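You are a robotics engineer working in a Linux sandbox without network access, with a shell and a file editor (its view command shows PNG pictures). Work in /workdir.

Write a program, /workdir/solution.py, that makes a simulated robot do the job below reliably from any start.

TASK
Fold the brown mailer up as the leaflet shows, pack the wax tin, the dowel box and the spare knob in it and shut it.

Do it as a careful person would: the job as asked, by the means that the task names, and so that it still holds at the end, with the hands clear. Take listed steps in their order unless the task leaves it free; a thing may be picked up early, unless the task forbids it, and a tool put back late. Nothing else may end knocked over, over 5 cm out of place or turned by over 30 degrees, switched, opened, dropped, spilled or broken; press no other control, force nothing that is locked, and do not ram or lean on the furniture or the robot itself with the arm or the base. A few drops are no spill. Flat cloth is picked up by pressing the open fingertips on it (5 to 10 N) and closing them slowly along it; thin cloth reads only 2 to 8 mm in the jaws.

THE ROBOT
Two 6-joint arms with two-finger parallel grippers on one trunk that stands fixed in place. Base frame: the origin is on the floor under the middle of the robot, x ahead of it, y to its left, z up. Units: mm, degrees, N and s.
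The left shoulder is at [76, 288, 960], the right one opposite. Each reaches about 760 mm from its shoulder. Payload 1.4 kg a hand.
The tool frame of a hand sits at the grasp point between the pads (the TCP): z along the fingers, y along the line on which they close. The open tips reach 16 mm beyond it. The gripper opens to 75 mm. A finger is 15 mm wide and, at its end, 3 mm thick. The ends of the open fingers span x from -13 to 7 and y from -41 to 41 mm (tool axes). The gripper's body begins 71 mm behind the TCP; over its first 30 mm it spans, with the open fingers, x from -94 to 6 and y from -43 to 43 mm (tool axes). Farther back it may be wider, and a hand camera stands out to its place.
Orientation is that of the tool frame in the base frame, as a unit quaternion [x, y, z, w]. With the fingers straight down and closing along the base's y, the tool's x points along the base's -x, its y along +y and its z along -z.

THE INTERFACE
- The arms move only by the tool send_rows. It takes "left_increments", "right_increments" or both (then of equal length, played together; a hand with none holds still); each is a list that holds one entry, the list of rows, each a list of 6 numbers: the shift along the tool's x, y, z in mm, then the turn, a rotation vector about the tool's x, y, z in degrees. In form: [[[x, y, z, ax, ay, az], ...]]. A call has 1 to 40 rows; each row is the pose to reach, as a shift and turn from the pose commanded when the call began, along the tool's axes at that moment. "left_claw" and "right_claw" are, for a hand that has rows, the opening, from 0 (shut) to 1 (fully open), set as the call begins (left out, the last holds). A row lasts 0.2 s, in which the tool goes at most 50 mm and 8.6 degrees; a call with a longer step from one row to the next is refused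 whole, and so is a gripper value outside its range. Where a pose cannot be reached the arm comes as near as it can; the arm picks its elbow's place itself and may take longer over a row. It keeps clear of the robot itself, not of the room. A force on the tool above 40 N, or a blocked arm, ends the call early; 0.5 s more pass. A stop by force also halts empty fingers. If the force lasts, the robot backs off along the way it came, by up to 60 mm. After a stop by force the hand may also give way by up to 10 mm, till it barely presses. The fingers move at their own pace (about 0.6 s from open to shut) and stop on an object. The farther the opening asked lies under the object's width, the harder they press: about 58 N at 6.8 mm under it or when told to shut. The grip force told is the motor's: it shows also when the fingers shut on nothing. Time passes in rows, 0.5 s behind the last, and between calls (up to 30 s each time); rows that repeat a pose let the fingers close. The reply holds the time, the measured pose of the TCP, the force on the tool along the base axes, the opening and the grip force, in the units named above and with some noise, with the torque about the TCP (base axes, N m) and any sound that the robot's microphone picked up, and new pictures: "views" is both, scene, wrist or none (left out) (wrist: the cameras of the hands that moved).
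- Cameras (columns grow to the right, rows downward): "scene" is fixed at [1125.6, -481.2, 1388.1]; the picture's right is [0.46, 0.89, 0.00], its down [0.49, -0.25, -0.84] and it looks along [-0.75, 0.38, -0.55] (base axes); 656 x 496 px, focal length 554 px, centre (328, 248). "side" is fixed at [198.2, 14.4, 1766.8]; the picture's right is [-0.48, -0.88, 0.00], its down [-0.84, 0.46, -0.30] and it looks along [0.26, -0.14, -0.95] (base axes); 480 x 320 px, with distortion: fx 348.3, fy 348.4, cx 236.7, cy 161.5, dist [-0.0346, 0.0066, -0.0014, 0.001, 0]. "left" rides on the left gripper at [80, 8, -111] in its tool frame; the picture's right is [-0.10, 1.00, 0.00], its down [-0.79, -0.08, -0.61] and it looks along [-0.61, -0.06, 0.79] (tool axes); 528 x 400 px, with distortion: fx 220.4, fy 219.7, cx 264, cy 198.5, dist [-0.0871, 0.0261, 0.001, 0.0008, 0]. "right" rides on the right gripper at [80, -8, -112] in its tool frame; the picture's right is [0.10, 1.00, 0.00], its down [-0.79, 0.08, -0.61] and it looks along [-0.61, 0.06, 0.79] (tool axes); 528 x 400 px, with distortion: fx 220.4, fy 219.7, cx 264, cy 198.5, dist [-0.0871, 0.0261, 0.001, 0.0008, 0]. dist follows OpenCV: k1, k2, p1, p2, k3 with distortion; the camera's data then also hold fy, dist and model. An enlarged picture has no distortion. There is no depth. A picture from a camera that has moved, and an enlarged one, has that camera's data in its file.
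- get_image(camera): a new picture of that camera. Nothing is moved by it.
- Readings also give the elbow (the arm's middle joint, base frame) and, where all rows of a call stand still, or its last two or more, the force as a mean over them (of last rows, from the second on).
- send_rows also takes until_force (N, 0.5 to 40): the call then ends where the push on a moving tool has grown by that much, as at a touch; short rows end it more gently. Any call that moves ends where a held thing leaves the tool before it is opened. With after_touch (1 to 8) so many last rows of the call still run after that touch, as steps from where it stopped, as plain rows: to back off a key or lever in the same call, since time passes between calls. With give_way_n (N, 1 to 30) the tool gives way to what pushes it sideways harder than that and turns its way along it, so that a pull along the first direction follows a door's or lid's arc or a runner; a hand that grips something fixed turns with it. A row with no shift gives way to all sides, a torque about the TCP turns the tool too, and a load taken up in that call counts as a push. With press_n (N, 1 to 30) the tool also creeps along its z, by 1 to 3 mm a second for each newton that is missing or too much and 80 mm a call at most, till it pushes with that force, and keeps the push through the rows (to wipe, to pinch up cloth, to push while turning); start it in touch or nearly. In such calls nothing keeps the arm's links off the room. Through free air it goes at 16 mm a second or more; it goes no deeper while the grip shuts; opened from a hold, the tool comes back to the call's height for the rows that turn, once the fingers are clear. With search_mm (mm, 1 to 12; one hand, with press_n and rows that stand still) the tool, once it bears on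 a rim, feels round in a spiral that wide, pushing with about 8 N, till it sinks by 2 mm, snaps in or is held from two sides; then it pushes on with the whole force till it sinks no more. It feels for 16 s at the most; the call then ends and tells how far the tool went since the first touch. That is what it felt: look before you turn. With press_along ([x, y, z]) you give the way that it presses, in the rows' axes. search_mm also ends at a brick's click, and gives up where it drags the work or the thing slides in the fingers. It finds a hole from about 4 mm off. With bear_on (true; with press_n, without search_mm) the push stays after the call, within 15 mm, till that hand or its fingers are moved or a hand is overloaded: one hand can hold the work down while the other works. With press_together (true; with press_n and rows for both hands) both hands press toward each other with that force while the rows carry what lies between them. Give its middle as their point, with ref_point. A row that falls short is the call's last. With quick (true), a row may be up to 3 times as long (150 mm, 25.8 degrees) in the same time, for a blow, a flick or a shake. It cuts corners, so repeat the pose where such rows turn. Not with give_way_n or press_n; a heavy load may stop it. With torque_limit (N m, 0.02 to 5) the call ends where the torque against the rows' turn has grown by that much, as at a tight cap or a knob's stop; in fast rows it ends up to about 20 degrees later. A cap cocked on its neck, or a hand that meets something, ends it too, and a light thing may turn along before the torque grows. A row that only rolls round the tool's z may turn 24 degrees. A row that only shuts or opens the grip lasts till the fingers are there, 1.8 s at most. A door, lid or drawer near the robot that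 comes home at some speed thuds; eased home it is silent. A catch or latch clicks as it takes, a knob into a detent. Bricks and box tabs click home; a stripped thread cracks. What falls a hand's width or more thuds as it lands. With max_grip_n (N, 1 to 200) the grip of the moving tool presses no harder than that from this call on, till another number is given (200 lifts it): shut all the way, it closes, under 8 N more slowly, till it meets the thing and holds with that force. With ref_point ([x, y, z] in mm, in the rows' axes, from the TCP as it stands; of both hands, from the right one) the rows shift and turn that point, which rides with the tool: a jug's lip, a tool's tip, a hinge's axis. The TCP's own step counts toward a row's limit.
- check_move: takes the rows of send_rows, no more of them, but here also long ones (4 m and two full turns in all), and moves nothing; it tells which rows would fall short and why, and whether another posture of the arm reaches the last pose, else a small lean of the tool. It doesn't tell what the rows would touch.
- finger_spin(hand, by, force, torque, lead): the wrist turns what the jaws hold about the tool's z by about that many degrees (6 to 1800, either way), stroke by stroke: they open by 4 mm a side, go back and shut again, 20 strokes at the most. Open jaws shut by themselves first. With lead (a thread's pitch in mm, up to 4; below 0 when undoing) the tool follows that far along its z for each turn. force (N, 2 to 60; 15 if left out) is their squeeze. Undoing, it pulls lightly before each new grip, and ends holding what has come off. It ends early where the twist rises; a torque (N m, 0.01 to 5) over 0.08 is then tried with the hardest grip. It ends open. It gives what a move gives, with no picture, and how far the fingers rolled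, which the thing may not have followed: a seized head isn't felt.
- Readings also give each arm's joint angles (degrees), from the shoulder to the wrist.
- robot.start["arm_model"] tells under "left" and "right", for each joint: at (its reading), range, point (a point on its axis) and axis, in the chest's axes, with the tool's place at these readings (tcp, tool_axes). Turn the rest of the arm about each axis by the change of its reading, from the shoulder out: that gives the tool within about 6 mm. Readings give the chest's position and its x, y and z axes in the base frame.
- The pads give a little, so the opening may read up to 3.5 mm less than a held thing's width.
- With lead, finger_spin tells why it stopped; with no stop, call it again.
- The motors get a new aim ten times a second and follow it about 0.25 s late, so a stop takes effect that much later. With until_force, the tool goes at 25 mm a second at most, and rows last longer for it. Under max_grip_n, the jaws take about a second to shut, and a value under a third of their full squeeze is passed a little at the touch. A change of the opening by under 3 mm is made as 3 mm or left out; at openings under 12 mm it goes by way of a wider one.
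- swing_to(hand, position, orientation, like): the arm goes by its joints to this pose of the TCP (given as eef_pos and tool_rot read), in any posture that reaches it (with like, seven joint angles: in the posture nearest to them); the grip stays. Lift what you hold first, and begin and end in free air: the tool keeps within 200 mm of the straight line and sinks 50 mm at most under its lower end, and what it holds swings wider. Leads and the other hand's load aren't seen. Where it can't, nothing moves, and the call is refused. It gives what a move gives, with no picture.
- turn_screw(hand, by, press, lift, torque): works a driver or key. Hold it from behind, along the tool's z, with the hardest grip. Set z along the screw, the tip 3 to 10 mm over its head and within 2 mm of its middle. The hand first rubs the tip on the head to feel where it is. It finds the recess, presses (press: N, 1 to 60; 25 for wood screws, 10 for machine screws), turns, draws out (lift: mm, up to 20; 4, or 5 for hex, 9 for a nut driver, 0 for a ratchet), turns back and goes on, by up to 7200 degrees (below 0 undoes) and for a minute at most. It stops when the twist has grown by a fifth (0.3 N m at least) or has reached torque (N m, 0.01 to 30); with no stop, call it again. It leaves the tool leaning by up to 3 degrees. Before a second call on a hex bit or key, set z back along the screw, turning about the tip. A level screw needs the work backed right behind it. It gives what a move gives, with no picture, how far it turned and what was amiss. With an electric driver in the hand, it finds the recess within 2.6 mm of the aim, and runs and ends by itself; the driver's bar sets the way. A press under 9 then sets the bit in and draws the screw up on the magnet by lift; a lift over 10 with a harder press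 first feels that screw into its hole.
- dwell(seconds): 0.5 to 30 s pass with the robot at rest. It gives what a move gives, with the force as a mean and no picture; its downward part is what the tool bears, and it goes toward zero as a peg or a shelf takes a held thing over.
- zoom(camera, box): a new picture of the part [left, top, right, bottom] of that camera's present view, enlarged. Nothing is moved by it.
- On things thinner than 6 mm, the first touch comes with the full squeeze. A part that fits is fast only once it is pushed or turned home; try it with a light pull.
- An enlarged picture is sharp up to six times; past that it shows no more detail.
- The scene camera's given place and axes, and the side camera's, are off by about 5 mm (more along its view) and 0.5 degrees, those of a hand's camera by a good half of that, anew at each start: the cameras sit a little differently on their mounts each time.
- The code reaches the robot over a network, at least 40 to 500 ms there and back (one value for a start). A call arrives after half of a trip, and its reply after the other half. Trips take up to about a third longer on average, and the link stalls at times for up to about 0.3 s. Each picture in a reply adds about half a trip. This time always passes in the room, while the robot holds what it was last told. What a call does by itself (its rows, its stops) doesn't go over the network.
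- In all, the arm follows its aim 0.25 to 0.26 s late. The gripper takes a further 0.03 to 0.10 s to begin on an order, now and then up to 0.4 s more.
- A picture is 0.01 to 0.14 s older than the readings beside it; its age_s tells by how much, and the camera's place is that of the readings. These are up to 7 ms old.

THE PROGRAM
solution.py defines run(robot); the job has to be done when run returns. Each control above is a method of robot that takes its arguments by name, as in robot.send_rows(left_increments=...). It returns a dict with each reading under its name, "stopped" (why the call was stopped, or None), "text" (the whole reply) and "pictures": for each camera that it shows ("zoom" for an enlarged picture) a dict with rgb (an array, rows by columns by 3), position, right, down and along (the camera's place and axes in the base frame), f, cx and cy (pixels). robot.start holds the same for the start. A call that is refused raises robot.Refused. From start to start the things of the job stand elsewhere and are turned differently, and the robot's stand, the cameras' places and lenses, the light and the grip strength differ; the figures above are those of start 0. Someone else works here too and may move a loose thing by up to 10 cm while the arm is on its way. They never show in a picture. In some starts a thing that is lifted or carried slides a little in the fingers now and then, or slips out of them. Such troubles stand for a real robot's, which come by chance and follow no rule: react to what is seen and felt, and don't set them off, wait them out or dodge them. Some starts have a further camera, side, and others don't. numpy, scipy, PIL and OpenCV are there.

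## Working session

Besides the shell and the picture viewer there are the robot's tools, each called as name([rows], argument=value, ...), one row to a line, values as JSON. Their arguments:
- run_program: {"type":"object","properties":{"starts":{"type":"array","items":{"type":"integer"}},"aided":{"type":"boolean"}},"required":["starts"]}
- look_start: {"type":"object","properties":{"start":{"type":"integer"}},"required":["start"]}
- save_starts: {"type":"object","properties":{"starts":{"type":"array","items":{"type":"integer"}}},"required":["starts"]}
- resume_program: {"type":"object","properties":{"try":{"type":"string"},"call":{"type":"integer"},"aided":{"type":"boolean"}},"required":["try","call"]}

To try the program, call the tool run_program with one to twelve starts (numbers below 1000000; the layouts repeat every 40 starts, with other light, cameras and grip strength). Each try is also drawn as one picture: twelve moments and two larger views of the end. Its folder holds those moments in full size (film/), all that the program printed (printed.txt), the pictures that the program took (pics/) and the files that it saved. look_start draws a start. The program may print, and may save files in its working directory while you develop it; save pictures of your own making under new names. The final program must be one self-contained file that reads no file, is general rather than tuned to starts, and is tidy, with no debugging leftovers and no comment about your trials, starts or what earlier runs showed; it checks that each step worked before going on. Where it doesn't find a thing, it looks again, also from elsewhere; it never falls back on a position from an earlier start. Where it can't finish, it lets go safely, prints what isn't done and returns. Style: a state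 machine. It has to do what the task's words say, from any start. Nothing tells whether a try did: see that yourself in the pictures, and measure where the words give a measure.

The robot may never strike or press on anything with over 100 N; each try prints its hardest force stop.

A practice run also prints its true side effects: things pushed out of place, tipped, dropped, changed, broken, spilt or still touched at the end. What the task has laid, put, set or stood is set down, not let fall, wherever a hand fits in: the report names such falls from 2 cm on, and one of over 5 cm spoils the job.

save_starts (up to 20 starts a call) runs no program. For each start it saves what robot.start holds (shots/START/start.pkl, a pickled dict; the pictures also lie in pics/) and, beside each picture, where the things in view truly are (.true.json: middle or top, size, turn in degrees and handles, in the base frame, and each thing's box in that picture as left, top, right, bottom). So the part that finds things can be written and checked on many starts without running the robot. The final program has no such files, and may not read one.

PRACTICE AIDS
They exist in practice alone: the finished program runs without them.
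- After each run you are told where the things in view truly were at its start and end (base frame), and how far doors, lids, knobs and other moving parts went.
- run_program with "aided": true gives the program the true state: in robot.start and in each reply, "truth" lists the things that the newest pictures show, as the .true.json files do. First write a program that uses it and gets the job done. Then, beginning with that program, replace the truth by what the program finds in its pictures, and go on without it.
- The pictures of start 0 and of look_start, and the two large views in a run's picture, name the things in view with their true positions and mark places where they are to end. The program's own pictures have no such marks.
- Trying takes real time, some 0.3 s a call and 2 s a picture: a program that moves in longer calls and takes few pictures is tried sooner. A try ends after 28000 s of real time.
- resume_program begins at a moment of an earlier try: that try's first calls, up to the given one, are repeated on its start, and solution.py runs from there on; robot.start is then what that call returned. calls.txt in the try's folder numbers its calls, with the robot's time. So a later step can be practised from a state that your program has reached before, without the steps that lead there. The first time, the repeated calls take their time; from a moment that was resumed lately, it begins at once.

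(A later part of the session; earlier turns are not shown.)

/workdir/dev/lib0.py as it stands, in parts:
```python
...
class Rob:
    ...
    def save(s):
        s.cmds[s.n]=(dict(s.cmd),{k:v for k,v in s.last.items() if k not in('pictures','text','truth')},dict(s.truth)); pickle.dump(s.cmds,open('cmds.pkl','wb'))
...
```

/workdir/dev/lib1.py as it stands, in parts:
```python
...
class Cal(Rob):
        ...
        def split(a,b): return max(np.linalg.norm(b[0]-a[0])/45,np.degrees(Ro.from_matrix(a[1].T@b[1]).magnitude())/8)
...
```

run_program(starts=[132,133,134,135,136,137,138,139,140])

```text
start 132: the program ran to its end; ended at 1401 s after 681 calls; force stops 0; side effects: none; picture: runs/106_start132/film.png
truly, at the start (base frame, mm): brown mailer middle [348.0, 43.0, 741.0], turned -105.0 degrees; wax tin middle [556.0, 275.0, 750.0], turned -131.0 degrees; brown mailer inside top [352.0, 42.0, 742.0], turned -105.0 degrees; dowel box middle [403.0, -241.0, 750.0], turned -69.0 degrees; spare knob middle [514.0, -343.0, 751.0], turned 143.0 degrees; brown mailer right inner wall middle [302.0, -132.0, 741.0], turned to 0.0 degrees (shut 90.0, open 0.0); brown mailer right wall top middle [309.0, -104.0, 741.0], turned to 0.0 degrees (shut 90.0, open 0.0); brown mailer right back ear middle [397.0, -91.0, 741.0], turned to 0.0 degrees (shut 90.0, open 0.0); brown mailer right outer wall middle [317.0, -75.0, 741.0], turned to 0.0 degrees (shut 90.0, open 0.0); brown mailer right lid wing middle [482.0, -103.0, 741.0], turned to 0.0 degrees (shut 90.0, open 0.0); brown mailer right front ear middle [239.0, -50.0, 741.0], turned to -0.0 degrees (shut 90.0, open 0.0); brown mailer back wall middle [428.0, 22.0, 741.0], turned to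 -0.0 degrees (shut 90.0, open 0.0); brown mailer lid middle [508.0, 2.0, 741.0], turned to -0.0 degrees (shut 90.0, open 0.0); brown mailer front wall middle [268.0, 64.0, 741.0], turned to 0.0 degrees (shut 90.0, open 0.0); brown mailer tuck flap middle [584.0, -18.0, 741.0], turned to -0.0 degrees (shut 90.0, open 0.0); brown mailer left inner wall middle [394.0, 219.0, 741.0], turned to 0.0 degrees (shut 90.0, open 0.0)
truly, at the end (base frame, mm): brown mailer middle [360.0, -4.0, 741.0], turned -99.0 degrees; wax tin middle [380.0, 31.0, 752.0], turned -123.0 degrees; brown mailer inside top [364.0, -5.0, 742.0], turned -99.0 degrees; dowel box middle [350.0, -47.0, 752.0], turned -10.0 degrees; spare knob middle [335.0, 5.0, 753.0], turned 105.0 degrees; brown mailer right wall top middle [345.0, -97.0, 795.0], turned to 87.5 degrees (shut 90.0, open 0.0); brown mailer left wall top middle [375.0, 89.0, 795.0], turned to 88.1 degrees (shut 90.0, open 0.0); brown mailer right lid wing middle [345.0, -87.0, 773.0], turned to 100.0 degrees (shut 90.0, open 0.0); brown mailer right front ear middle [313.0, -91.0, 767.0], turned to 89.5 degrees (shut 90.0, open 0.0); brown mailer right outer wall middle [344.0, -99.0, 768.0], turned to 89.5 degrees (shut 90.0, open 0.0); brown mailer right inner wall middle [345.0, -94.0, 769.0], turned to 91.8 degrees (shut 90.0, open 0.0); brown mailer right back ear middle [375.0, -101.0, 766.0], turned to 89.5 degrees (shut 90.0, open 0.0); brown mailer left front ear middle [344.0, 94.0, 767.0], turned to 89.5 degrees (shut 90.0, open 0.0); brown mailer left lid wing middle [372.0, 79.0, 773.0], turned to 99.2 degrees (shut 90.0, open 0.0); brown mailer lid middle [360.0, -4.0, 793.0], turned to 90.8 degrees (shut 90.0, open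 0.0); brown mailer left outer wall middle [375.0, 91.0, 768.0], turned to 89.5 degrees (shut 90.0, open 0.0)
truly, parts that move: brown mailer right inner wall turns from 90 (shut) to 0 (open) degrees: 0 at the start, 0 to 108 on the way, 91.8 at the end; brown mailer right wall top turns from 90 (shut) to 0 (open) degrees: 0 at the start, -0.5 to 101 on the way, 87.5 at the end; brown mailer right back ear turns from 90 (shut) to 0 (open) degrees: 0 at the start, -3.1 to 150.8 on the way, 89.5 at the end; brown mailer right outer wall turns from 90 (shut) to 0 (open) degrees: 0 at the start, -2.2 to 90.5 on the way, 89.5 at the end; brown mailer right lid wing turns from 90 (shut) to 0 (open) degrees: 0 at the start, 0 to 170.6 on the way, 100 at the end; brown mailer right front ear turns from 90 (shut) to 0 (open) degrees: -0 at the start, -12.7 to 148 on the way, 89.5 at the end; brown mailer back wall turns from 90 (shut) to 0 (open) degrees: -0 at the start, -0.5 to 142.9 on the way, 91.3 at the end; brown mailer lid turns from 90 (shut) to 0 (open) degrees: -0 at the start, -34 to 90.9 on the way, 90.8 at the end
In "clear": a move was stopped (stopped in row 6 (left hand): the held thing left the tool; the commanded pose is now the measured one).
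In "clear": the jaws missed the thing.
In "clear": a move was stopped (stopped in row 7 (left hand): the held thing left the tool; the commanded pose is now the measured one).
The mailer is folded, packed and shut.

start 133: the program ran to its end; ended at 1205 s after 619 calls; force stops 0; side effects: none; picture: runs/106_start133/film.png
truly, at the start (base frame, mm): brown mailer middle [432.0, 146.0, 741.0], turned 67.0 degrees; wax tin middle [331.0, 456.0, 750.0], turned -42.0 degrees; brown mailer inside top [429.0, 148.0, 742.0], turned 67.0 degrees; dowel box middle [550.0, -334.0, 750.0], turned -5.0 degrees; spare knob middle [385.0, -255.0, 751.0], turned 3.0 degrees; brown mailer left inner wall middle [360.0, -20.0, 741.0], turned to 0.0 degrees (shut 90.0, open 0.0); brown mailer left wall top middle [372.0, 6.0, 741.0], turned to 0.0 degrees (shut 90.0, open 0.0); brown mailer lid middle [281.0, 212.0, 741.0], turned to -0.0 degrees (shut 90.0, open 0.0); brown mailer back wall middle [356.0, 179.0, 741.0], turned to -0.0 degrees (shut 90.0, open 0.0); brown mailer left lid wing middle [236.0, 114.0, 741.0], turned to 0.0 degrees (shut 90.0, open 0.0); brown mailer left back ear middle [311.0, 70.0, 741.0], turned to 0.0 degrees (shut 90.0, open 0.0); brown mailer left outer wall middle [383.0, 33.0, 741.0], turned to 0.0 degrees (shut 90.0, open 0.0); brown mailer tuck flap middle [209.0, 243.0, 741.0], turned to -0.0 degrees (shut 90.0, open 0.0); brown mailer left front ear middle [460.0, 6.0, 741.0], turned to -0.0 degrees (shut 90.0, open 0.0); brown mailer right lid wing middle [322.0, 311.0, 741.0], turned to 0.0 degrees (shut 90.0, open 0.0); brown mailer right back ear middle [405.0, 287.0, 741.0], turned to 0.0 degrees (shut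 90.0, open 0.0)
truly, at the end (base frame, mm): brown mailer middle [359.0, -6.0, 741.0], turned -96.0 degrees; wax tin middle [374.0, 29.0, 752.0], turned -19.0 degrees; brown mailer inside top [363.0, -6.0, 742.0], turned -96.0 degrees; dowel box middle [353.0, -48.0, 752.0], turned -7.0 degrees; spare knob middle [336.0, 0.0, 753.0], turned -34.0 degrees; brown mailer right wall top middle [349.0, -99.0, 795.0], turned to 91.4 degrees (shut 90.0, open 0.0); brown mailer left wall top middle [370.0, 87.0, 795.0], turned to 88.3 degrees (shut 90.0, open 0.0); brown mailer right lid wing middle [348.0, -89.0, 773.0], turned to 99.7 degrees (shut 90.0, open 0.0); brown mailer right front ear middle [317.0, -95.0, 767.0], turned to 89.5 degrees (shut 90.0, open 0.0); brown mailer right outer wall middle [348.0, -101.0, 768.0], turned to 89.5 degrees (shut 90.0, open 0.0); brown mailer right inner wall middle [349.0, -96.0, 768.0], turned to 87.8 degrees (shut 90.0, open 0.0); brown mailer right back ear middle [379.0, -102.0, 766.0], turned to 89.5 degrees (shut 90.0, open 0.0); brown mailer lid middle [359.0, -6.0, 793.0], turned to 90.8 degrees (shut 90.0, open 0.0); brown mailer left front ear middle [338.0, 91.0, 767.0], turned to 89.5 degrees (shut 90.0, open 0.0); brown mailer left lid wing middle [367.0, 78.0, 773.0], turned to 99.2 degrees (shut 90.0, open 0.0); brown mailer left outer wall middle [370.0, 90.0, 768.0], turned to 89.5 degrees (shut 90.0, open 0.0)
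truly, parts that move: brown mailer left inner wall turns from 90 (shut) to 0 (open) degrees: 0 at the start, 0 to 108.3 on the way, 91.8 at the end; brown mailer left wall top turns from 90 (shut) to 0 (open) degrees: 0 at the start, 0 to 100.8 on the way, 88.3 at the end; brown mailer lid turns from 90 (shut) to 0 (open) degrees: -0 at the start, -35.4 to 90.8 on the way, 90.8 at the end; brown mailer back wall turns from 90 (shut) to 0 (open) degrees: -0 at the start, -0.1 to 143.3 on the way, 91.4 at the end; brown mailer left lid wing turns from 90 (shut) to 0 (open) degrees: 0 at the start, 0 to 166.8 on the way, 99.2 at the end; brown mailer left back ear turns from 90 (shut) to 0 (open) degrees: 0 at the start, 0 to 153.1 on the way, 89.5 at the end; brown mailer left outer wall turns from 90 (shut) to 0 (open) degrees: 0 at the start, -0.1 to 90.5 on the way, 89.5 at the end; brown mailer tuck flap turns from 90 (shut) to 0 (open) degrees: -0 at the start, -4.1 to 114.7 on the way, 88.8 at the end
In "sides": the mailer is not where it was.
The mailer is folded, packed and shut.

start 134: the program ran to its end; ended at 952 s after 527 calls; force stops 0; side effects: none; picture: runs/106_start134/film.png
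truly, at the start (base frame, mm): brown mailer middle [508.0, -60.0, 741.0], turned 37.0 degrees; wax tin middle [343.0, 271.0, 750.0], turned -157.0 degrees; brown mailer inside top [505.0, -57.0, 742.0], turned 37.0 degrees; dowel box middle [460.0, -371.0, 750.0], turned -130.0 degrees; spare knob middle [610.0, -313.0, 751.0], turned -134.0 degrees; brown mailer tuck flap middle [361.0, 134.0, 741.0], turned to -0.0 degrees (shut 90.0, open 0.0); brown mailer left lid wing middle [322.0, 8.0, 741.0], turned to 0.0 degrees (shut 90.0, open 0.0); brown mailer lid middle [409.0, 72.0, 741.0], turned to -0.0 degrees (shut 90.0, open 0.0); brown mailer back wall middle [458.0, 6.0, 741.0], turned to -0.0 degrees (shut 90.0, open 0.0); brown mailer left back ear middle [365.0, -66.0, 741.0], turned to 0.0 degrees (shut 90.0, open 0.0); brown mailer right lid wing middle [493.0, 138.0, 741.0], turned to 0.0 degrees (shut 90.0, open 0.0); brown mailer left inner wall middle [363.0, -169.0, 741.0], turned to 0.0 degrees (shut 90.0, open 0.0); brown mailer left wall top middle [386.0, -152.0, 741.0], turned to 0.0 degrees (shut 90.0, open 0.0); brown mailer right back ear middle [553.0, 76.0, 741.0], turned to 0.0 degrees (shut 90.0, open 0.0); brown mailer left outer wall middle [410.0, -134.0, 741.0], turned to -0.0 degrees (shut 90.0, open 0.0); brown mailer left front ear middle [463.0, -196.0, 741.0], turned to -0.0 degrees (shut 90.0, open 0.0)
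truly, at the end (base frame, mm): brown mailer middle [369.0, 0.0, 741.0], turned -95.0 degrees; wax tin middle [380.0, 34.0, 752.0], turned -133.0 degrees; brown mailer inside top [373.0, -1.0, 742.0], turned -95.0 degrees; dowel box middle [362.0, -42.0, 752.0], turned 174.0 degrees; spare knob middle [345.0, 5.0, 753.0], turned -169.0 degrees; brown mailer right wall top middle [360.0, -94.0, 795.0], turned to 87.3 degrees (shut 90.0, open 0.0); brown mailer left wall top middle [378.0, 93.0, 795.0], turned to 87.9 degrees (shut 90.0, open 0.0); brown mailer right front ear middle [328.0, -91.0, 767.0], turned to 89.5 degrees (shut 90.0, open 0.0); brown mailer right lid wing middle [360.0, -83.0, 773.0], turned to 102.4 degrees (shut 90.0, open 0.0); brown mailer right outer wall middle [360.0, -96.0, 768.0], turned to 89.5 degrees (shut 90.0, open 0.0); brown mailer right inner wall middle [360.0, -91.0, 769.0], turned to 91.9 degrees (shut 90.0, open 0.0); brown mailer right back ear middle [391.0, -97.0, 766.0], turned to 89.5 degrees (shut 90.0, open 0.0); brown mailer left front ear middle [346.0, 96.0, 767.0], turned to 89.5 degrees (shut 90.0, open 0.0); brown mailer lid middle [369.0, 0.0, 793.0], turned to 90.8 degrees (shut 90.0, open 0.0); brown mailer left lid wing middle [375.0, 83.0, 773.0], turned to 99.7 degrees (shut 90.0, open 0.0); brown mailer left outer wall middle [378.0, 95.0, 768.0], turned to 89.5 degrees (shut 90.0, open 0.0)
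truly, parts that move: brown mailer tuck flap turns from 90 (shut) to 0 (open) degrees: -0 at the start, -4.3 to 114.5 on the way, 88.8 at the end; brown mailer left lid wing turns from 90 (shut) to 0 (open) degrees: 0 at the start, 0 to 167.6 on the way, 99.7 at the end; brown mailer lid turns from 90 (shut) to 0 (open) degrees: -0 at the start, -33.9 to 90.8 on the way, 90.8 at the end; brown mailer back wall turns from 90 (shut) to 0 (open) degrees: -0 at the start, -0.1 to 143.1 on the way, 91.4 at the end; brown mailer left back ear turns from 90 (shut) to 0 (open) degrees: 0 at the start, 0 to 151.4 on the way, 89.5 at the end; brown mailer right lid wing turns from 90 (shut) to 0 (open) degrees: 0 at the start, -0.2 to 172 on the way, 102.4 at the end; brown mailer left inner wall turns from 90 (shut) to 0 (open) degrees: 0 at the start, 0 to 108.3 on the way, 92.2 at the end; brown mailer left wall top turns from 90 (shut) to 0 (open) degrees: 0 at the start, -0.1 to 103.6 on the way, 87.9 at the end
The mailer is folded, packed and shut.

start 135: the program ran to its end; ended at 1015 s after 581 calls; force stops 3, the hardest at 40 N; side effects: none; picture: runs/106_start135/film.png
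truly, at the start (base frame, mm): brown mailer middle [337.0, -3.0, 741.0], turned -111.0 degrees; wax tin middle [430.0, 289.0, 750.0], turned -125.0 degrees; brown mailer inside top [341.0, -4.0, 742.0], turned -111.0 degrees; dowel box middle [245.0, -356.0, 750.0], turned 139.0 degrees; spare knob middle [331.0, -496.0, 751.0], turned 121.0 degrees; brown mailer front wall middle [260.0, 26.0, 741.0], turned to 0.0 degrees (shut 90.0, open 0.0); brown mailer right front ear middle [219.0, -84.0, 741.0], turned to -0.0 degrees (shut 90.0, open 0.0); brown mailer right outer wall middle [294.0, -118.0, 741.0], turned to -0.0 degrees (shut 90.0, open 0.0); brown mailer left front ear middle [303.0, 136.0, 741.0], turned to -0.0 degrees (shut 90.0, open 0.0); brown mailer right wall top middle [283.0, -145.0, 741.0], turned to 0.0 degrees (shut 90.0, open 0.0); brown mailer back wall middle [415.0, -32.0, 741.0], turned to -0.0 degrees (shut 90.0, open 0.0); brown mailer left outer wall middle [381.0, 112.0, 741.0], turned to -0.0 degrees (shut 90.0, open 0.0); brown mailer right inner wall middle [273.0, -172.0, 741.0], turned to 0.0 degrees (shut 90.0, open 0.0); brown mailer right back ear middle [372.0, -142.0, 741.0], turned to 0.0 degrees (shut 90.0, open 0.0); brown mailer left wall top middle [391.0, 140.0, 741.0], turned to 0.0 degrees (shut 90.0, open 0.0); brown mailer left back ear middle [455.0, 79.0, 741.0], turned to 0.0 degrees (shut 90.0, open 0.0)
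truly, at the end (base frame, mm): brown mailer middle [366.0, 0.0, 741.0], turned -95.0 degrees; wax tin middle [380.0, 34.0, 752.0], turned -102.0 degrees; brown mailer inside top [370.0, 0.0, 742.0], turned -95.0 degrees; dowel box middle [358.0, -44.0, 752.0], turned 177.0 degrees; spare knob middle [343.0, 5.0, 753.0], turned 85.0 degrees; brown mailer right wall top middle [357.0, -93.0, 795.0], turned to 86.8 degrees (shut 90.0, open 0.0); brown mailer left wall top middle [375.0, 93.0, 795.0], turned to 87.2 degrees (shut 90.0, open 0.0); brown mailer right front ear middle [325.0, -90.0, 767.0], turned to 89.5 degrees (shut 90.0, open 0.0); brown mailer right lid wing middle [356.0, -83.0, 773.0], turned to 99.9 degrees (shut 90.0, open 0.0); brown mailer right outer wall middle [356.0, -95.0, 768.0], turned to 89.5 degrees (shut 90.0, open 0.0); brown mailer right inner wall middle [357.0, -90.0, 769.0], turned to 92.4 degrees (shut 90.0, open 0.0); brown mailer left front ear middle [343.0, 96.0, 767.0], turned to 89.5 degrees (shut 90.0, open 0.0); brown mailer right back ear middle [387.0, -96.0, 766.0], turned to 89.5 degrees (shut 90.0, open 0.0); brown mailer left lid wing middle [372.0, 83.0, 773.0], turned to 102.4 degrees (shut 90.0, open 0.0); brown mailer left outer wall middle [375.0, 96.0, 768.0], turned to 89.5 degrees (shut 90.0, open 0.0); brown mailer left inner wall middle [374.0, 91.0, 769.0], turned to 92.3 degrees (shut 90.0, open 0.0)
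truly, parts that move: brown mailer front wall turns from 90 (shut) to 0 (open) degrees: 0 at the start, -24.4 to 148.2 on the way, 89 at the end; brown mailer right front ear turns from 90 (shut) to 0 (open) degrees: -0 at the start, -15.8 to 156.6 on the way, 89.5 at the end; brown mailer right outer wall turns from 90 (shut) to 0 (open) degrees: -0 at the start, -2.2 to 90.5 on the way, 89.5 at the end; brown mailer left front ear turns from 90 (shut) to 0 (open) degrees: -0 at the start, -15.8 to 156.6 on the way, 89.5 at the end; brown mailer right wall top turns from 90 (shut) to 0 (open) degrees: 0 at the start, -0.4 to 101.1 on the way, 86.8 at the end; brown mailer back wall turns from 90 (shut) to 0 (open) degrees: -0 at the start, -0.1 to 143.1 on the way, 91.4 at the end; brown mailer left outer wall turns from 90 (shut) to 0 (open) degrees: -0 at the start, -0 to 90.5 on the way, 89.5 at the end; brown mailer right inner wall turns from 90 (shut) to 0 (open) degrees: 0 at the start, 0 to 108.2 on the way, 92.4 at the end
The mailer is folded, packed and shut.

start 136: the program ran to its end; ended at 1274 s after 624 calls; force stops 0; side effects: none; picture: runs/106_start136/film.png
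truly, at the start (base frame, mm): brown mailer middle [372.0, 66.0, 741.0], turned 132.0 degrees; wax tin middle [483.0, 309.0, 750.0], turned 152.0 degrees; brown mailer inside top [369.0, 63.0, 742.0], turned 132.0 degrees; dowel box middle [284.0, -293.0, 750.0], turned 24.0 degrees; spare knob middle [375.0, -172.0, 751.0], turned -64.0 degrees; brown mailer left lid wing middle [319.0, -126.0, 741.0], turned to 0.0 degrees (shut 90.0, open 0.0); brown mailer left back ear middle [390.0, -76.0, 741.0], turned to 0.0 degrees (shut 90.0, open 0.0); brown mailer lid middle [249.0, -44.0, 741.0], turned to -0.0 degrees (shut 90.0, open 0.0); brown mailer back wall middle [310.0, 10.0, 741.0], turned to -0.0 degrees (shut 90.0, open 0.0); brown mailer tuck flap middle [190.0, -96.0, 741.0], turned to -0.0 degrees (shut 90.0, open 0.0); brown mailer left outer wall middle [454.0, -26.0, 741.0], turned to -0.0 degrees (shut 90.0, open 0.0); brown mailer left wall top middle [474.0, -48.0, 741.0], turned to 0.0 degrees (shut 90.0, open 0.0); brown mailer right outer wall middle [291.0, 158.0, 741.0], turned to 0.0 degrees (shut 90.0, open 0.0); brown mailer right wall top middle [271.0, 179.0, 741.0], turned to 0.0 degrees (shut 90.0, open 0.0); brown mailer right inner wall middle [252.0, 201.0, 741.0], turned to 0.0 degrees (shut 90.0, open 0.0); brown mailer left inner wall middle [493.0, -70.0, 741.0], turned to 0.0 degrees (shut 90.0, open 0.0)
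truly, at the end (base frame, mm): brown mailer middle [371.0, -2.0, 741.0], turned -98.0 degrees; wax tin middle [386.0, 31.0, 752.0], turned 174.0 degrees; brown mailer inside top [375.0, -3.0, 742.0], turned -98.0 degrees; dowel box middle [358.0, -43.0, 752.0], turned 174.0 degrees; spare knob middle [344.0, 5.0, 753.0], turned -102.0 degrees; brown mailer right wall top middle [358.0, -95.0, 795.0], turned to 94.2 degrees (shut 90.0, open 0.0); brown mailer left wall top middle [383.0, 91.0, 795.0], turned to 87.7 degrees (shut 90.0, open 0.0); brown mailer right lid wing middle [358.0, -85.0, 773.0], turned to 99.9 degrees (shut 90.0, open 0.0); brown mailer right front ear middle [326.0, -90.0, 767.0], turned to 89.5 degrees (shut 90.0, open 0.0); brown mailer right outer wall middle [357.0, -97.0, 768.0], turned to 89.5 degrees (shut 90.0, open 0.0); brown mailer right inner wall middle [358.0, -92.0, 768.0], turned to 85.0 degrees (shut 90.0, open 0.0); brown mailer right back ear middle [388.0, -99.0, 766.0], turned to 89.5 degrees (shut 90.0, open 0.0); brown mailer left front ear middle [352.0, 95.0, 767.0], turned to 89.5 degrees (shut 90.0, open 0.0); brown mailer lid middle [370.0, -2.0, 793.0], turned to 90.8 degrees (shut 90.0, open 0.0); brown mailer left lid wing middle [381.0, 80.0, 773.0], turned to 102.5 degrees (shut 90.0, open 0.0); brown mailer left outer wall middle [384.0, 93.0, 768.0], turned to 89.5 degrees (shut 90.0, open 0.0)
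truly, parts that move: brown mailer left lid wing turns from 90 (shut) to 0 (open) degrees: 0 at the start, 0 to 172 on the way, 102.5 at the end; brown mailer left back ear turns from 90 (shut) to 0 (open) degrees: 0 at the start, 0 to 153 on the way, 89.5 at the end; brown mailer lid turns from 90 (shut) to 0 (open) degrees: -0 at the start, -35.2 to 90.8 on the way, 90.8 at the end; brown mailer back wall turns from 90 (shut) to 0 (open) degrees: -0 at the start, -0 to 143 on the way, 91.3 at the end; brown mailer tuck flap turns from 90 (shut) to 0 (open) degrees: -0 at the start, -4.3 to 114.5 on the way, 88.8 at the end; brown mailer left outer wall turns from 90 (shut) to 0 (open) degrees: -0 at the start, -0.9 to 90.5 on the way, 89.5 at the end; brown mailer left wall top turns from 90 (shut) to 0 (open) degrees: 0 at the start, -0.1 to 103.5 on the way, 87.7 at the end; brown mailer right outer wall turns from 90 (shut) to 0 (open) degrees: 0 at the start, -2.1 to 90.5 on the way, 89.5 at the end
The mailer is folded, packed and shut.

start 137: the program ran to its end; ended at 1161 s after 643 calls; force stops 1, the hardest at 40 N; side effects: none; picture: runs/106_start137/film.png
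truly, at the start (base frame, mm): brown mailer middle [332.0, -41.0, 741.0], turned -94.0 degrees; wax tin middle [504.0, 306.0, 750.0], turned -3.0 degrees; brown mailer inside top [336.0, -41.0, 742.0], turned -94.0 degrees; dowel box middle [365.0, -312.0, 750.0], turned -3.0 degrees; spare knob middle [690.0, -139.0, 751.0], turned -43.0 degrees; brown mailer right outer wall middle [324.0, -163.0, 741.0], turned to 0.0 degrees (shut 90.0, open 0.0); brown mailer right back ear middle [406.0, -164.0, 741.0], turned to 0.0 degrees (shut 90.0, open 0.0); brown mailer right wall top middle [322.0, -193.0, 741.0], turned to 0.0 degrees (shut 90.0, open 0.0); brown mailer right inner wall middle [320.0, -222.0, 741.0], turned to 0.0 degrees (shut 90.0, open 0.0); brown mailer left wall top middle [342.0, 111.0, 741.0], turned to 0.0 degrees (shut 90.0, open 0.0); brown mailer right front ear middle [243.0, -153.0, 741.0], turned to -0.0 degrees (shut 90.0, open 0.0); brown mailer back wall middle [415.0, -46.0, 741.0], turned to -0.0 degrees (shut 90.0, open 0.0); brown mailer left outer wall middle [340.0, 82.0, 741.0], turned to 0.0 degrees (shut 90.0, open 0.0); brown mailer left inner wall middle [344.0, 140.0, 741.0], turned to 0.0 degrees (shut 90.0, open 0.0); brown mailer right lid wing middle [492.0, -159.0, 741.0], turned to 0.0 degrees (shut 90.0, open 0.0); brown mailer left front ear middle [259.0, 82.0, 741.0], turned to -0.0 degrees (shut 90.0, open 0.0)
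truly, at the end (base frame, mm): brown mailer middle [380.0, -2.0, 741.0], turned -96.0 degrees; wax tin middle [394.0, 33.0, 752.0], turned 21.0 degrees; brown mailer inside top [384.0, -3.0, 742.0], turned -96.0 degrees; dowel box middle [376.0, -44.0, 752.0], turned -6.0 degrees; spare knob middle [360.0, 3.0, 753.0], turned -82.0 degrees; brown mailer right wall top middle [371.0, -95.0, 795.0], turned to 87.5 degrees (shut 90.0, open 0.0); brown mailer left wall top middle [390.0, 91.0, 795.0], turned to 87.6 degrees (shut 90.0, open 0.0); brown mailer right front ear middle [339.0, -92.0, 767.0], turned to 89.5 degrees (shut 90.0, open 0.0); brown mailer right lid wing middle [370.0, -85.0, 773.0], turned to 100.9 degrees (shut 90.0, open 0.0); brown mailer right outer wall middle [370.0, -98.0, 768.0], turned to 89.5 degrees (shut 90.0, open 0.0); brown mailer right inner wall middle [371.0, -93.0, 769.0], turned to 92.3 degrees (shut 90.0, open 0.0); brown mailer left front ear middle [358.0, 94.0, 767.0], turned to 89.5 degrees (shut 90.0, open 0.0); brown mailer right back ear middle [401.0, -98.0, 766.0], turned to 89.5 degrees (shut 90.0, open 0.0); brown mailer lid middle [380.0, -2.0, 793.0], turned to 90.8 degrees (shut 90.0, open 0.0); brown mailer left lid wing middle [387.0, 81.0, 773.0], turned to 101.5 degrees (shut 90.0, open 0.0); brown mailer left outer wall middle [390.0, 93.0, 768.0], turned to 89.5 degrees (shut 90.0, open 0.0)
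truly, parts that move: brown mailer right outer wall turns from 90 (shut) to 0 (open) degrees: 0 at the start, -2.2 to 90.5 on the way, 89.5 at the end; brown mailer right back ear turns from 90 (shut) to 0 (open) degrees: 0 at the start, -2.7 to 151.7 on the way, 89.5 at the end; brown mailer right wall top turns from 90 (shut) to 0 (open) degrees: 0 at the start, -0.4 to 103.4 on the way, 87.5 at the end; brown mailer right inner wall turns from 90 (shut) to 0 (open) degrees: 0 at the start, 0 to 107.5 on the way, 92.3 at the end; brown mailer left wall top turns from 90 (shut) to 0 (open) degrees: 0 at the start, -0.1 to 103.6 on the way, 87.6 at the end; brown mailer right front ear turns from 90 (shut) to 0 (open) degrees: -0 at the start, -13.4 to 156.8 on the way, 89.5 at the end; brown mailer back wall turns from 90 (shut) to 0 (open) degrees: -0 at the start, -0 to 143.1 on the way, 91.4 at the end; brown mailer left outer wall turns from 90 (shut) to 0 (open) degrees: 0 at the start, 0 to 90.5 on the way, 89.5 at the end
In "clear": the jaws missed the thing.
The mailer is folded, packed and shut.

start 138: the program ran to its end; ended at 1032 s after 592 calls; force stops 0; side effects: none; picture: runs/106_start138/film.png
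truly, at the start (base frame, mm): brown mailer middle [442.0, -89.0, 741.0], turned 77.0 degrees; wax tin middle [588.0, 287.0, 750.0], turned 1.0 degrees; brown mailer inside top [438.0, -88.0, 742.0], turned 77.0 degrees; dowel box middle [569.0, -294.0, 750.0], turned 73.0 degrees; spare knob middle [307.0, -247.0, 751.0], turned 66.0 degrees; brown mailer right lid wing middle [304.0, 53.0, 741.0], turned to 0.0 degrees (shut 90.0, open 0.0); brown mailer left inner wall middle [402.0, -266.0, 741.0], turned to 0.0 degrees (shut 90.0, open 0.0); brown mailer right back ear middle [389.0, 44.0, 741.0], turned to 0.0 degrees (shut 90.0, open 0.0); brown mailer left wall top middle [408.0, -238.0, 741.0], turned to 0.0 degrees (shut 90.0, open 0.0); brown mailer left back ear middle [337.0, -186.0, 741.0], turned to 0.0 degrees (shut 90.0, open 0.0); brown mailer left outer wall middle [415.0, -209.0, 741.0], turned to -0.0 degrees (shut 90.0, open 0.0); brown mailer lid middle [282.0, -52.0, 741.0], turned to -0.0 degrees (shut 90.0, open 0.0); brown mailer left lid wing middle [256.0, -157.0, 741.0], turned to 0.0 degrees (shut 90.0, open 0.0); brown mailer back wall middle [361.0, -71.0, 741.0], turned to -0.0 degrees (shut 90.0, open 0.0); brown mailer right outer wall middle [470.0, 31.0, 741.0], turned to -0.0 degrees (shut 90.0, open 0.0); brown mailer right wall top middle [476.0, 59.0, 741.0], turned to 0.0 degrees (shut 90.0, open 0.0)
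truly, at the end (base frame, mm): brown mailer middle [352.0, 2.0, 741.0], turned -96.0 degrees; wax tin middle [364.0, 36.0, 752.0], turned 24.0 degrees; brown mailer inside top [356.0, 2.0, 742.0], turned -96.0 degrees; dowel box middle [346.0, -40.0, 752.0], turned 174.0 degrees; spare knob middle [331.0, 7.0, 753.0], turned 28.0 degrees; brown mailer right wall top middle [343.0, -91.0, 795.0], turned to 86.9 degrees (shut 90.0, open 0.0); brown mailer left wall top middle [361.0, 95.0, 795.0], turned to 87.0 degrees (shut 90.0, open 0.0); brown mailer right lid wing middle [343.0, -81.0, 773.0], turned to 101.5 degrees (shut 90.0, open 0.0); brown mailer right front ear middle [311.0, -88.0, 767.0], turned to 89.5 degrees (shut 90.0, open 0.0); brown mailer right outer wall middle [343.0, -94.0, 768.0], turned to 89.5 degrees (shut 90.0, open 0.0); brown mailer right inner wall middle [343.0, -88.0, 769.0], turned to 92.4 degrees (shut 90.0, open 0.0); brown mailer right back ear middle [374.0, -94.0, 766.0], turned to 89.5 degrees (shut 90.0, open 0.0); brown mailer left front ear middle [330.0, 98.0, 767.0], turned to 89.5 degrees (shut 90.0, open 0.0); brown mailer left lid wing middle [359.0, 87.0, 773.0], turned to 97.5 degrees (shut 90.0, open 0.0); brown mailer lid middle [352.0, 2.0, 793.0], turned to 91.0 degrees (shut 90.0, open 0.0); brown mailer left outer wall middle [361.0, 98.0, 768.0], turned to 89.5 degrees (shut 90.0, open 0.0)
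truly, parts that move: brown mailer right lid wing turns from 90 (shut) to 0 (open) degrees: 0 at the start, 0 to 170.8 on the way, 101.5 at the end; brown mailer left inner wall turns from 90 (shut) to 0 (open) degrees: 0 at the start, 0 to 107.6 on the way, 92.3 at the end; brown mailer right back ear turns from 90 (shut) to 0 (open) degrees: 0 at the start, -3.4 to 149.1 on the way, 89.5 at the end; brown mailer left wall top turns from 90 (shut) to 0 (open) degrees: 0 at the start, -0.1 to 100.7 on the way, 87 at the end; brown mailer left back ear turns from 90 (shut) to 0 (open) degrees: 0 at the start, 0 to 152.3 on the way, 89.5 at the end; brown mailer left outer wall turns from 90 (shut) to 0 (open) degrees: -0 at the start, -1.1 to 90.5 on the way, 89.5 at the end; brown mailer lid turns from 90 (shut) to 0 (open) degrees: -0 at the start, -34.2 to 91 on the way, 91 at the end; brown mailer left lid wing turns from 90 (shut) to 0 (open) degrees: 0 at the start, -0.5 to 164.3 on the way, 97.5 at the end
The mailer is folded, packed and shut.

start 139: the program ran to its end; ended at 1075 s after 595 calls; force stops 0; side effects: none; picture: runs/106_start139/film.png
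truly, at the start (base frame, mm): brown mailer middle [269.0, -190.0, 741.0], turned -66.0 degrees; wax tin middle [417.0, 133.0, 750.0], turned -38.0 degrees; brown mailer inside top [273.0, -188.0, 742.0], turned -66.0 degrees; dowel box middle [522.0, -429.0, 750.0], turned 141.0 degrees; spare knob middle [453.0, -319.0, 751.0], turned -125.0 degrees; brown mailer left back ear middle [296.0, -49.0, 741.0], turned to 0.0 degrees (shut 90.0, open 0.0); brown mailer left wall top middle [208.0, -51.0, 741.0], turned to 0.0 degrees (shut 90.0, open 0.0); brown mailer left outer wall middle [219.0, -78.0, 741.0], turned to 0.0 degrees (shut 90.0, open 0.0); brown mailer right inner wall middle [342.0, -356.0, 741.0], turned to 0.0 degrees (shut 90.0, open 0.0); brown mailer left inner wall middle [196.0, -24.0, 741.0], turned to 0.0 degrees (shut 90.0, open 0.0); brown mailer right wall top middle [331.0, -329.0, 741.0], turned to 0.0 degrees (shut 90.0, open 0.0); brown mailer left lid wing middle [378.0, -24.0, 741.0], turned to 0.0 degrees (shut 90.0, open 0.0); brown mailer right outer wall middle [319.0, -303.0, 741.0], turned to 0.0 degrees (shut 90.0, open 0.0); brown mailer right front ear middle [242.0, -331.0, 741.0], turned to -0.0 degrees (shut 90.0, open 0.0); brown mailer back wall middle [345.0, -156.0, 741.0], turned to -0.0 degrees (shut 90.0, open 0.0); brown mailer left front ear middle [147.0, -115.0, 741.0], turned to -0.0 degrees (shut 90.0, open 0.0)
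truly, at the end (base frame, mm): brown mailer middle [385.0, -6.0, 741.0], turned -95.0 degrees; wax tin middle [395.0, 29.0, 752.0], turned -15.0 degrees; brown mailer inside top [389.0, -6.0, 742.0], turned -95.0 degrees; dowel box middle [374.0, -49.0, 752.0], turned 175.0 degrees; spare knob middle [362.0, -3.0, 753.0], turned -162.0 degrees; brown mailer right wall top middle [376.0, -99.0, 795.0], turned to 87.4 degrees (shut 90.0, open 0.0); brown mailer left wall top middle [393.0, 87.0, 795.0], turned to 87.9 degrees (shut 90.0, open 0.0); brown mailer right front ear middle [345.0, -96.0, 767.0], turned to 89.5 degrees (shut 90.0, open 0.0); brown mailer right lid wing middle [376.0, -89.0, 773.0], turned to 101.5 degrees (shut 90.0, open 0.0); brown mailer right outer wall middle [376.0, -102.0, 768.0], turned to 89.5 degrees (shut 90.0, open 0.0); brown mailer right inner wall middle [377.0, -97.0, 769.0], turned to 92.0 degrees (shut 90.0, open 0.0); brown mailer right back ear middle [407.0, -102.0, 766.0], turned to 89.5 degrees (shut 90.0, open 0.0); brown mailer lid middle [385.0, -6.0, 793.0], turned to 90.7 degrees (shut 90.0, open 0.0); brown mailer left lid wing middle [391.0, 77.0, 773.0], turned to 102.4 degrees (shut 90.0, open 0.0); brown mailer left outer wall middle [394.0, 90.0, 768.0], turned to 89.5 degrees (shut 90.0, open 0.0); brown mailer left inner wall middle [393.0, 85.0, 769.0], turned to 92.2 degrees (shut 90.0, open 0.0)
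truly, parts that move: brown mailer left back ear turns from 90 (shut) to 0 (open) degrees: 0 at the start, 0 to 150.7 on the way, 89.5 at the end; brown mailer left wall top turns from 90 (shut) to 0 (open) degrees: 0 at the start, -0.2 to 103.3 on the way, 87.9 at the end; brown mailer left outer wall turns from 90 (shut) to 0 (open) degrees: 0 at the start, -0.1 to 90.5 on the way, 89.5 at the end; brown mailer right inner wall turns from 90 (shut) to 0 (open) degrees: 0 at the start, 0 to 101.3 on the way, 92 at the end; brown mailer left inner wall turns from 90 (shut) to 0 (open) degrees: 0 at the start, 0 to 107.5 on the way, 92.2 at the end; brown mailer right wall top turns from 90 (shut) to 0 (open) degrees: 0 at the start, -0.4 to 100.9 on the way, 87.4 at the end; brown mailer left lid wing turns from 90 (shut) to 0 (open) degrees: 0 at the start, -0.2 to 172 on the way, 102.4 at the end; brown mailer right outer wall turns from 90 (shut) to 0 (open) degrees: 0 at the start, -2.1 to 90.5 on the way, 89.5 at the end
The mailer is folded, packed and shut.

start 140: the program ran to its end; ended at 1164 s after 588 calls; force stops 1, the hardest at 40 N; side effects: none; picture: runs/106_start140/film.png
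truly, at the start (base frame, mm): brown mailer middle [374.0, 14.0, 741.0], turned -81.0 degrees; wax tin middle [527.0, 380.0, 750.0], turned 103.0 degrees; brown mailer inside top [378.0, 15.0, 742.0], turned -81.0 degrees; dowel box middle [539.0, -200.0, 750.0], turned -144.0 degrees; spare knob middle [620.0, -213.0, 751.0], turned -7.0 degrees; brown mailer left front ear middle [275.0, 118.0, 741.0], turned to -0.0 degrees (shut 90.0, open 0.0); brown mailer left wall top middle [351.0, 164.0, 741.0], turned to 0.0 degrees (shut 90.0, open 0.0); brown mailer left outer wall middle [355.0, 135.0, 741.0], turned to 0.0 degrees (shut 90.0, open 0.0); brown mailer left inner wall middle [346.0, 193.0, 741.0], turned to 0.0 degrees (shut 90.0, open 0.0); brown mailer left back ear middle [436.0, 143.0, 741.0], turned to 0.0 degrees (shut 90.0, open 0.0); brown mailer front wall middle [292.0, 1.0, 741.0], turned to 0.0 degrees (shut 90.0, open 0.0); brown mailer back wall middle [456.0, 26.0, 741.0], turned to -0.0 degrees (shut 90.0, open 0.0); brown mailer left lid wing middle [522.0, 145.0, 741.0], turned to 0.0 degrees (shut 90.0, open 0.0); brown mailer lid middle [537.0, 39.0, 741.0], turned to -0.0 degrees (shut 90.0, open 0.0); brown mailer right front ear middle [311.0, -115.0, 741.0], turned to -0.0 degrees (shut 90.0, open 0.0); brown mailer right outer wall middle [392.0, -108.0, 741.0], turned to 0.0 degrees (shut 90.0, open 0.0)
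truly, at the end (base frame, mm): brown mailer middle [365.0, -1.0, 741.0], turned -98.0 degrees; wax tin middle [378.0, 31.0, 752.0], turned 125.0 degrees; brown mailer inside top [369.0, -2.0, 742.0], turned -98.0 degrees; dowel box middle [356.0, -44.0, 752.0], turned 171.0 degrees; spare knob middle [342.0, 4.0, 753.0], turned -46.0 degrees; brown mailer right wall top middle [352.0, -94.0, 795.0], turned to 87.5 degrees (shut 90.0, open 0.0); brown mailer left wall top middle [378.0, 92.0, 795.0], turned to 88.2 degrees (shut 90.0, open 0.0); brown mailer right lid wing middle [352.0, -84.0, 773.0], turned to 101.7 degrees (shut 90.0, open 0.0); brown mailer right front ear middle [320.0, -90.0, 767.0], turned to 89.5 degrees (shut 90.0, open 0.0); brown mailer right outer wall middle [351.0, -96.0, 768.0], turned to 89.5 degrees (shut 90.0, open 0.0); brown mailer right inner wall middle [352.0, -91.0, 769.0], turned to 92.0 degrees (shut 90.0, open 0.0); brown mailer right back ear middle [382.0, -98.0, 766.0], turned to 89.5 degrees (shut 90.0, open 0.0); brown mailer left front ear middle [346.0, 96.0, 767.0], turned to 89.5 degrees (shut 90.0, open 0.0); brown mailer lid middle [365.0, -1.0, 793.0], turned to 90.8 degrees (shut 90.0, open 0.0); brown mailer left lid wing middle [375.0, 81.0, 773.0], turned to 102.2 degrees (shut 90.0, open 0.0); brown mailer left outer wall middle [378.0, 94.0, 768.0], turned to 89.5 degrees (shut 90.0, open 0.0)
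truly, parts that move: brown mailer left front ear turns from 90 (shut) to 0 (open) degrees: -0 at the start, -12.1 to 154.6 on the way, 89.5 at the end; brown mailer left wall top turns from 90 (shut) to 0 (open) degrees: 0 at the start, -0.1 to 103.4 on the way, 88.2 at the end; brown mailer left outer wall turns from 90 (shut) to 0 (open) degrees: 0 at the start, -0.1 to 90.5 on the way, 89.5 at the end; brown mailer left inner wall turns from 90 (shut) to 0 (open) degrees: 0 at the start, 0 to 108 on the way, 91.1 at the end; brown mailer left back ear turns from 90 (shut) to 0 (open) degrees: 0 at the start, 0 to 153 on the way, 89.5 at the end; brown mailer front wall turns from 90 (shut) to 0 (open) degrees: 0 at the start, -23.7 to 146.6 on the way, 89 at the end; brown mailer back wall turns from 90 (shut) to 0 (open) degrees: -0 at the start, -0.1 to 143.2 on the way, 91.4 at the end; brown mailer left lid wing turns from 90 (shut) to 0 (open) degrees: 0 at the start, -0.3 to 171.6 on the way, 102.2 at the end
The mailer is folded, packed and shut.
```

```bash
cd /workdir && ls runs/106_start135/film runs/106_start135/pics | tail -22 && python - <<'E'
from PIL import Image, ImageDraw
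import glob
runs=[glob.glob('runs/*_start%d'%s)[-1] for s in range(131,141)]
W,H=400,300
M=Image.new('RGB',(W*4,H*3))
for i,r in enumerate(runs):
    im=Image.open(r+'/film.png').convert('RGB').crop((640,600,1280,1000)).resize((W,int(W*400/640)))
    ImageDraw.Draw(im).text((4,4),r[-3:],fill='yellow')
    M.paste(im,((i%4)*W,(i//4)*H))
M.save('dev/ends_131_140.png')
E
```

```text
590_zoom.json
590_zoom.png
591_zoom.json
591_zoom.png
592_zoom.json
592_zoom.png
613_zoom.json
613_zoom.png
614_zoom.json
614_zoom.png
615_zoom.json
615_zoom.png
616_zoom.json
616_zoom.png
631_zoom.json
631_zoom.png
632_zoom.json
632_zoom.png
633_zoom.json
633_zoom.png
634_zoom.json
634_zoom.png
```

View /workdir/dev/ends_131_140.png

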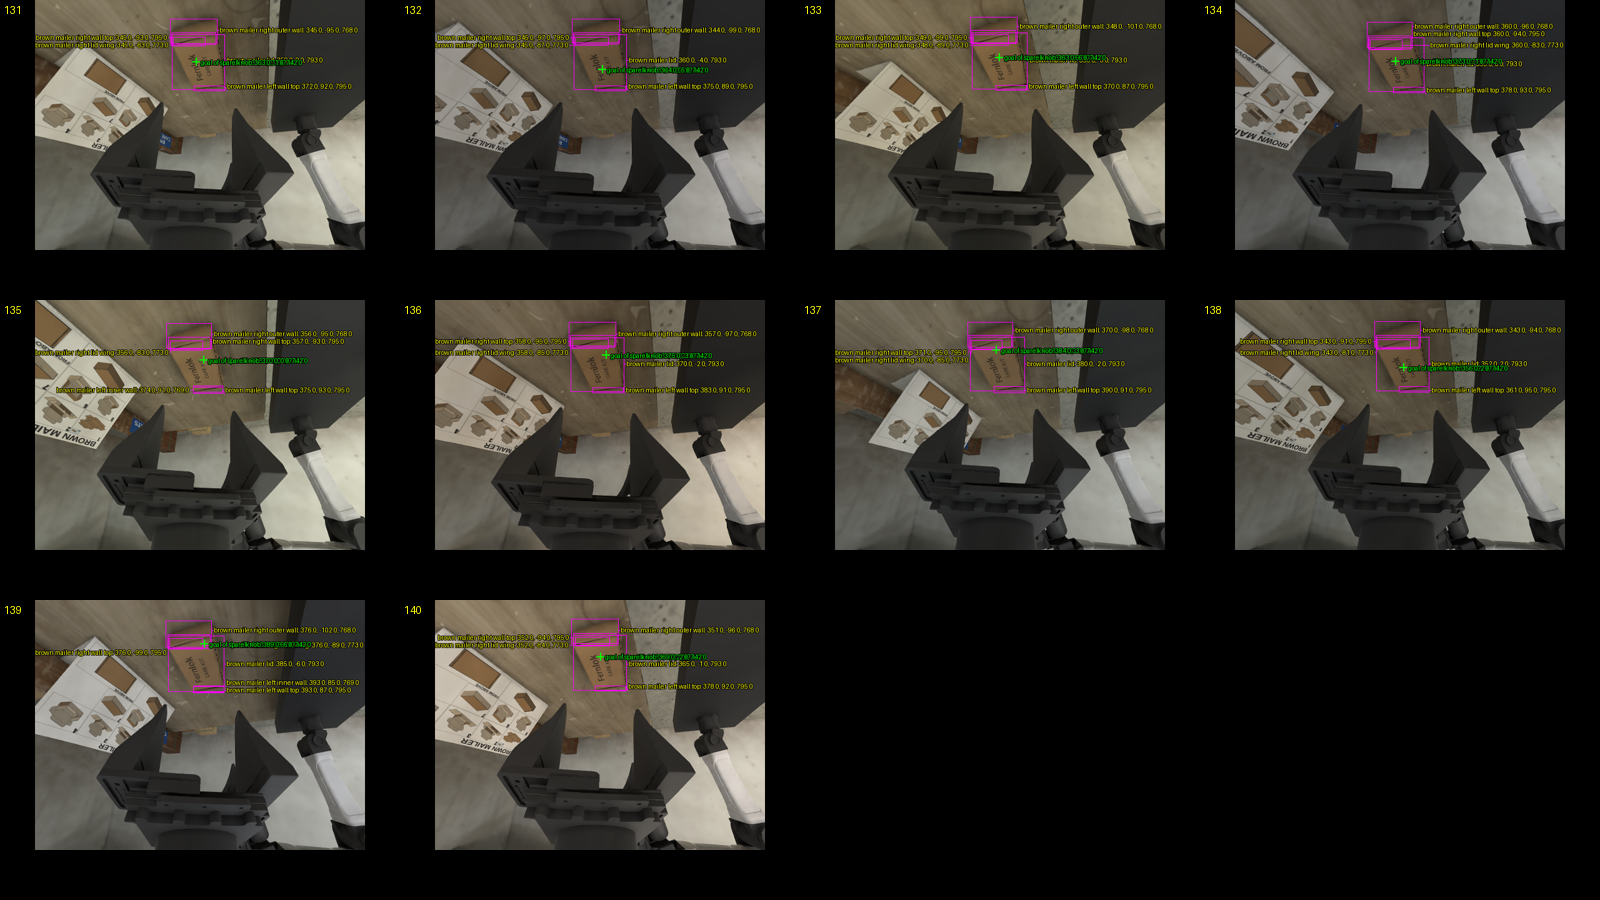

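```bash
cd /workdir && ls runs/106_start135/film; python - <<'E'
from PIL import Image, ImageDraw
import glob
runs=[glob.glob('runs/*_start%d'%s)[-1] for s in range(131,141)]
W,H=190,150
M=Image.new('RGB',(W*8,H*5))
for i,r in enumerate(runs):
    ps=sorted(glob.glob(r+'/pics/*_zoom.png'),key=lambda p:int(p.split('/')[-1].split('_')[0]))[-4:]
    for j,p in enumerate(ps):
        im=Image.open(p).convert('RGB'); im.thumbnail((W,H))
        ImageDraw.Draw(im).text((2,2),r[-3:],fill='yellow')
        M.paste(im,(((i%2)*4+j)*W,(i//2)*H))
M.save('dev/ends_zoom_131_140.png')
E
```

```text
00_0s.png
01_41s.png
02_86s.png
03_133s.png
04_178s.png
05_253s.png
06_313s.png
07_436s.png
08_601s.png
09_741s.png
10_868s.png
11_1015s.png
```

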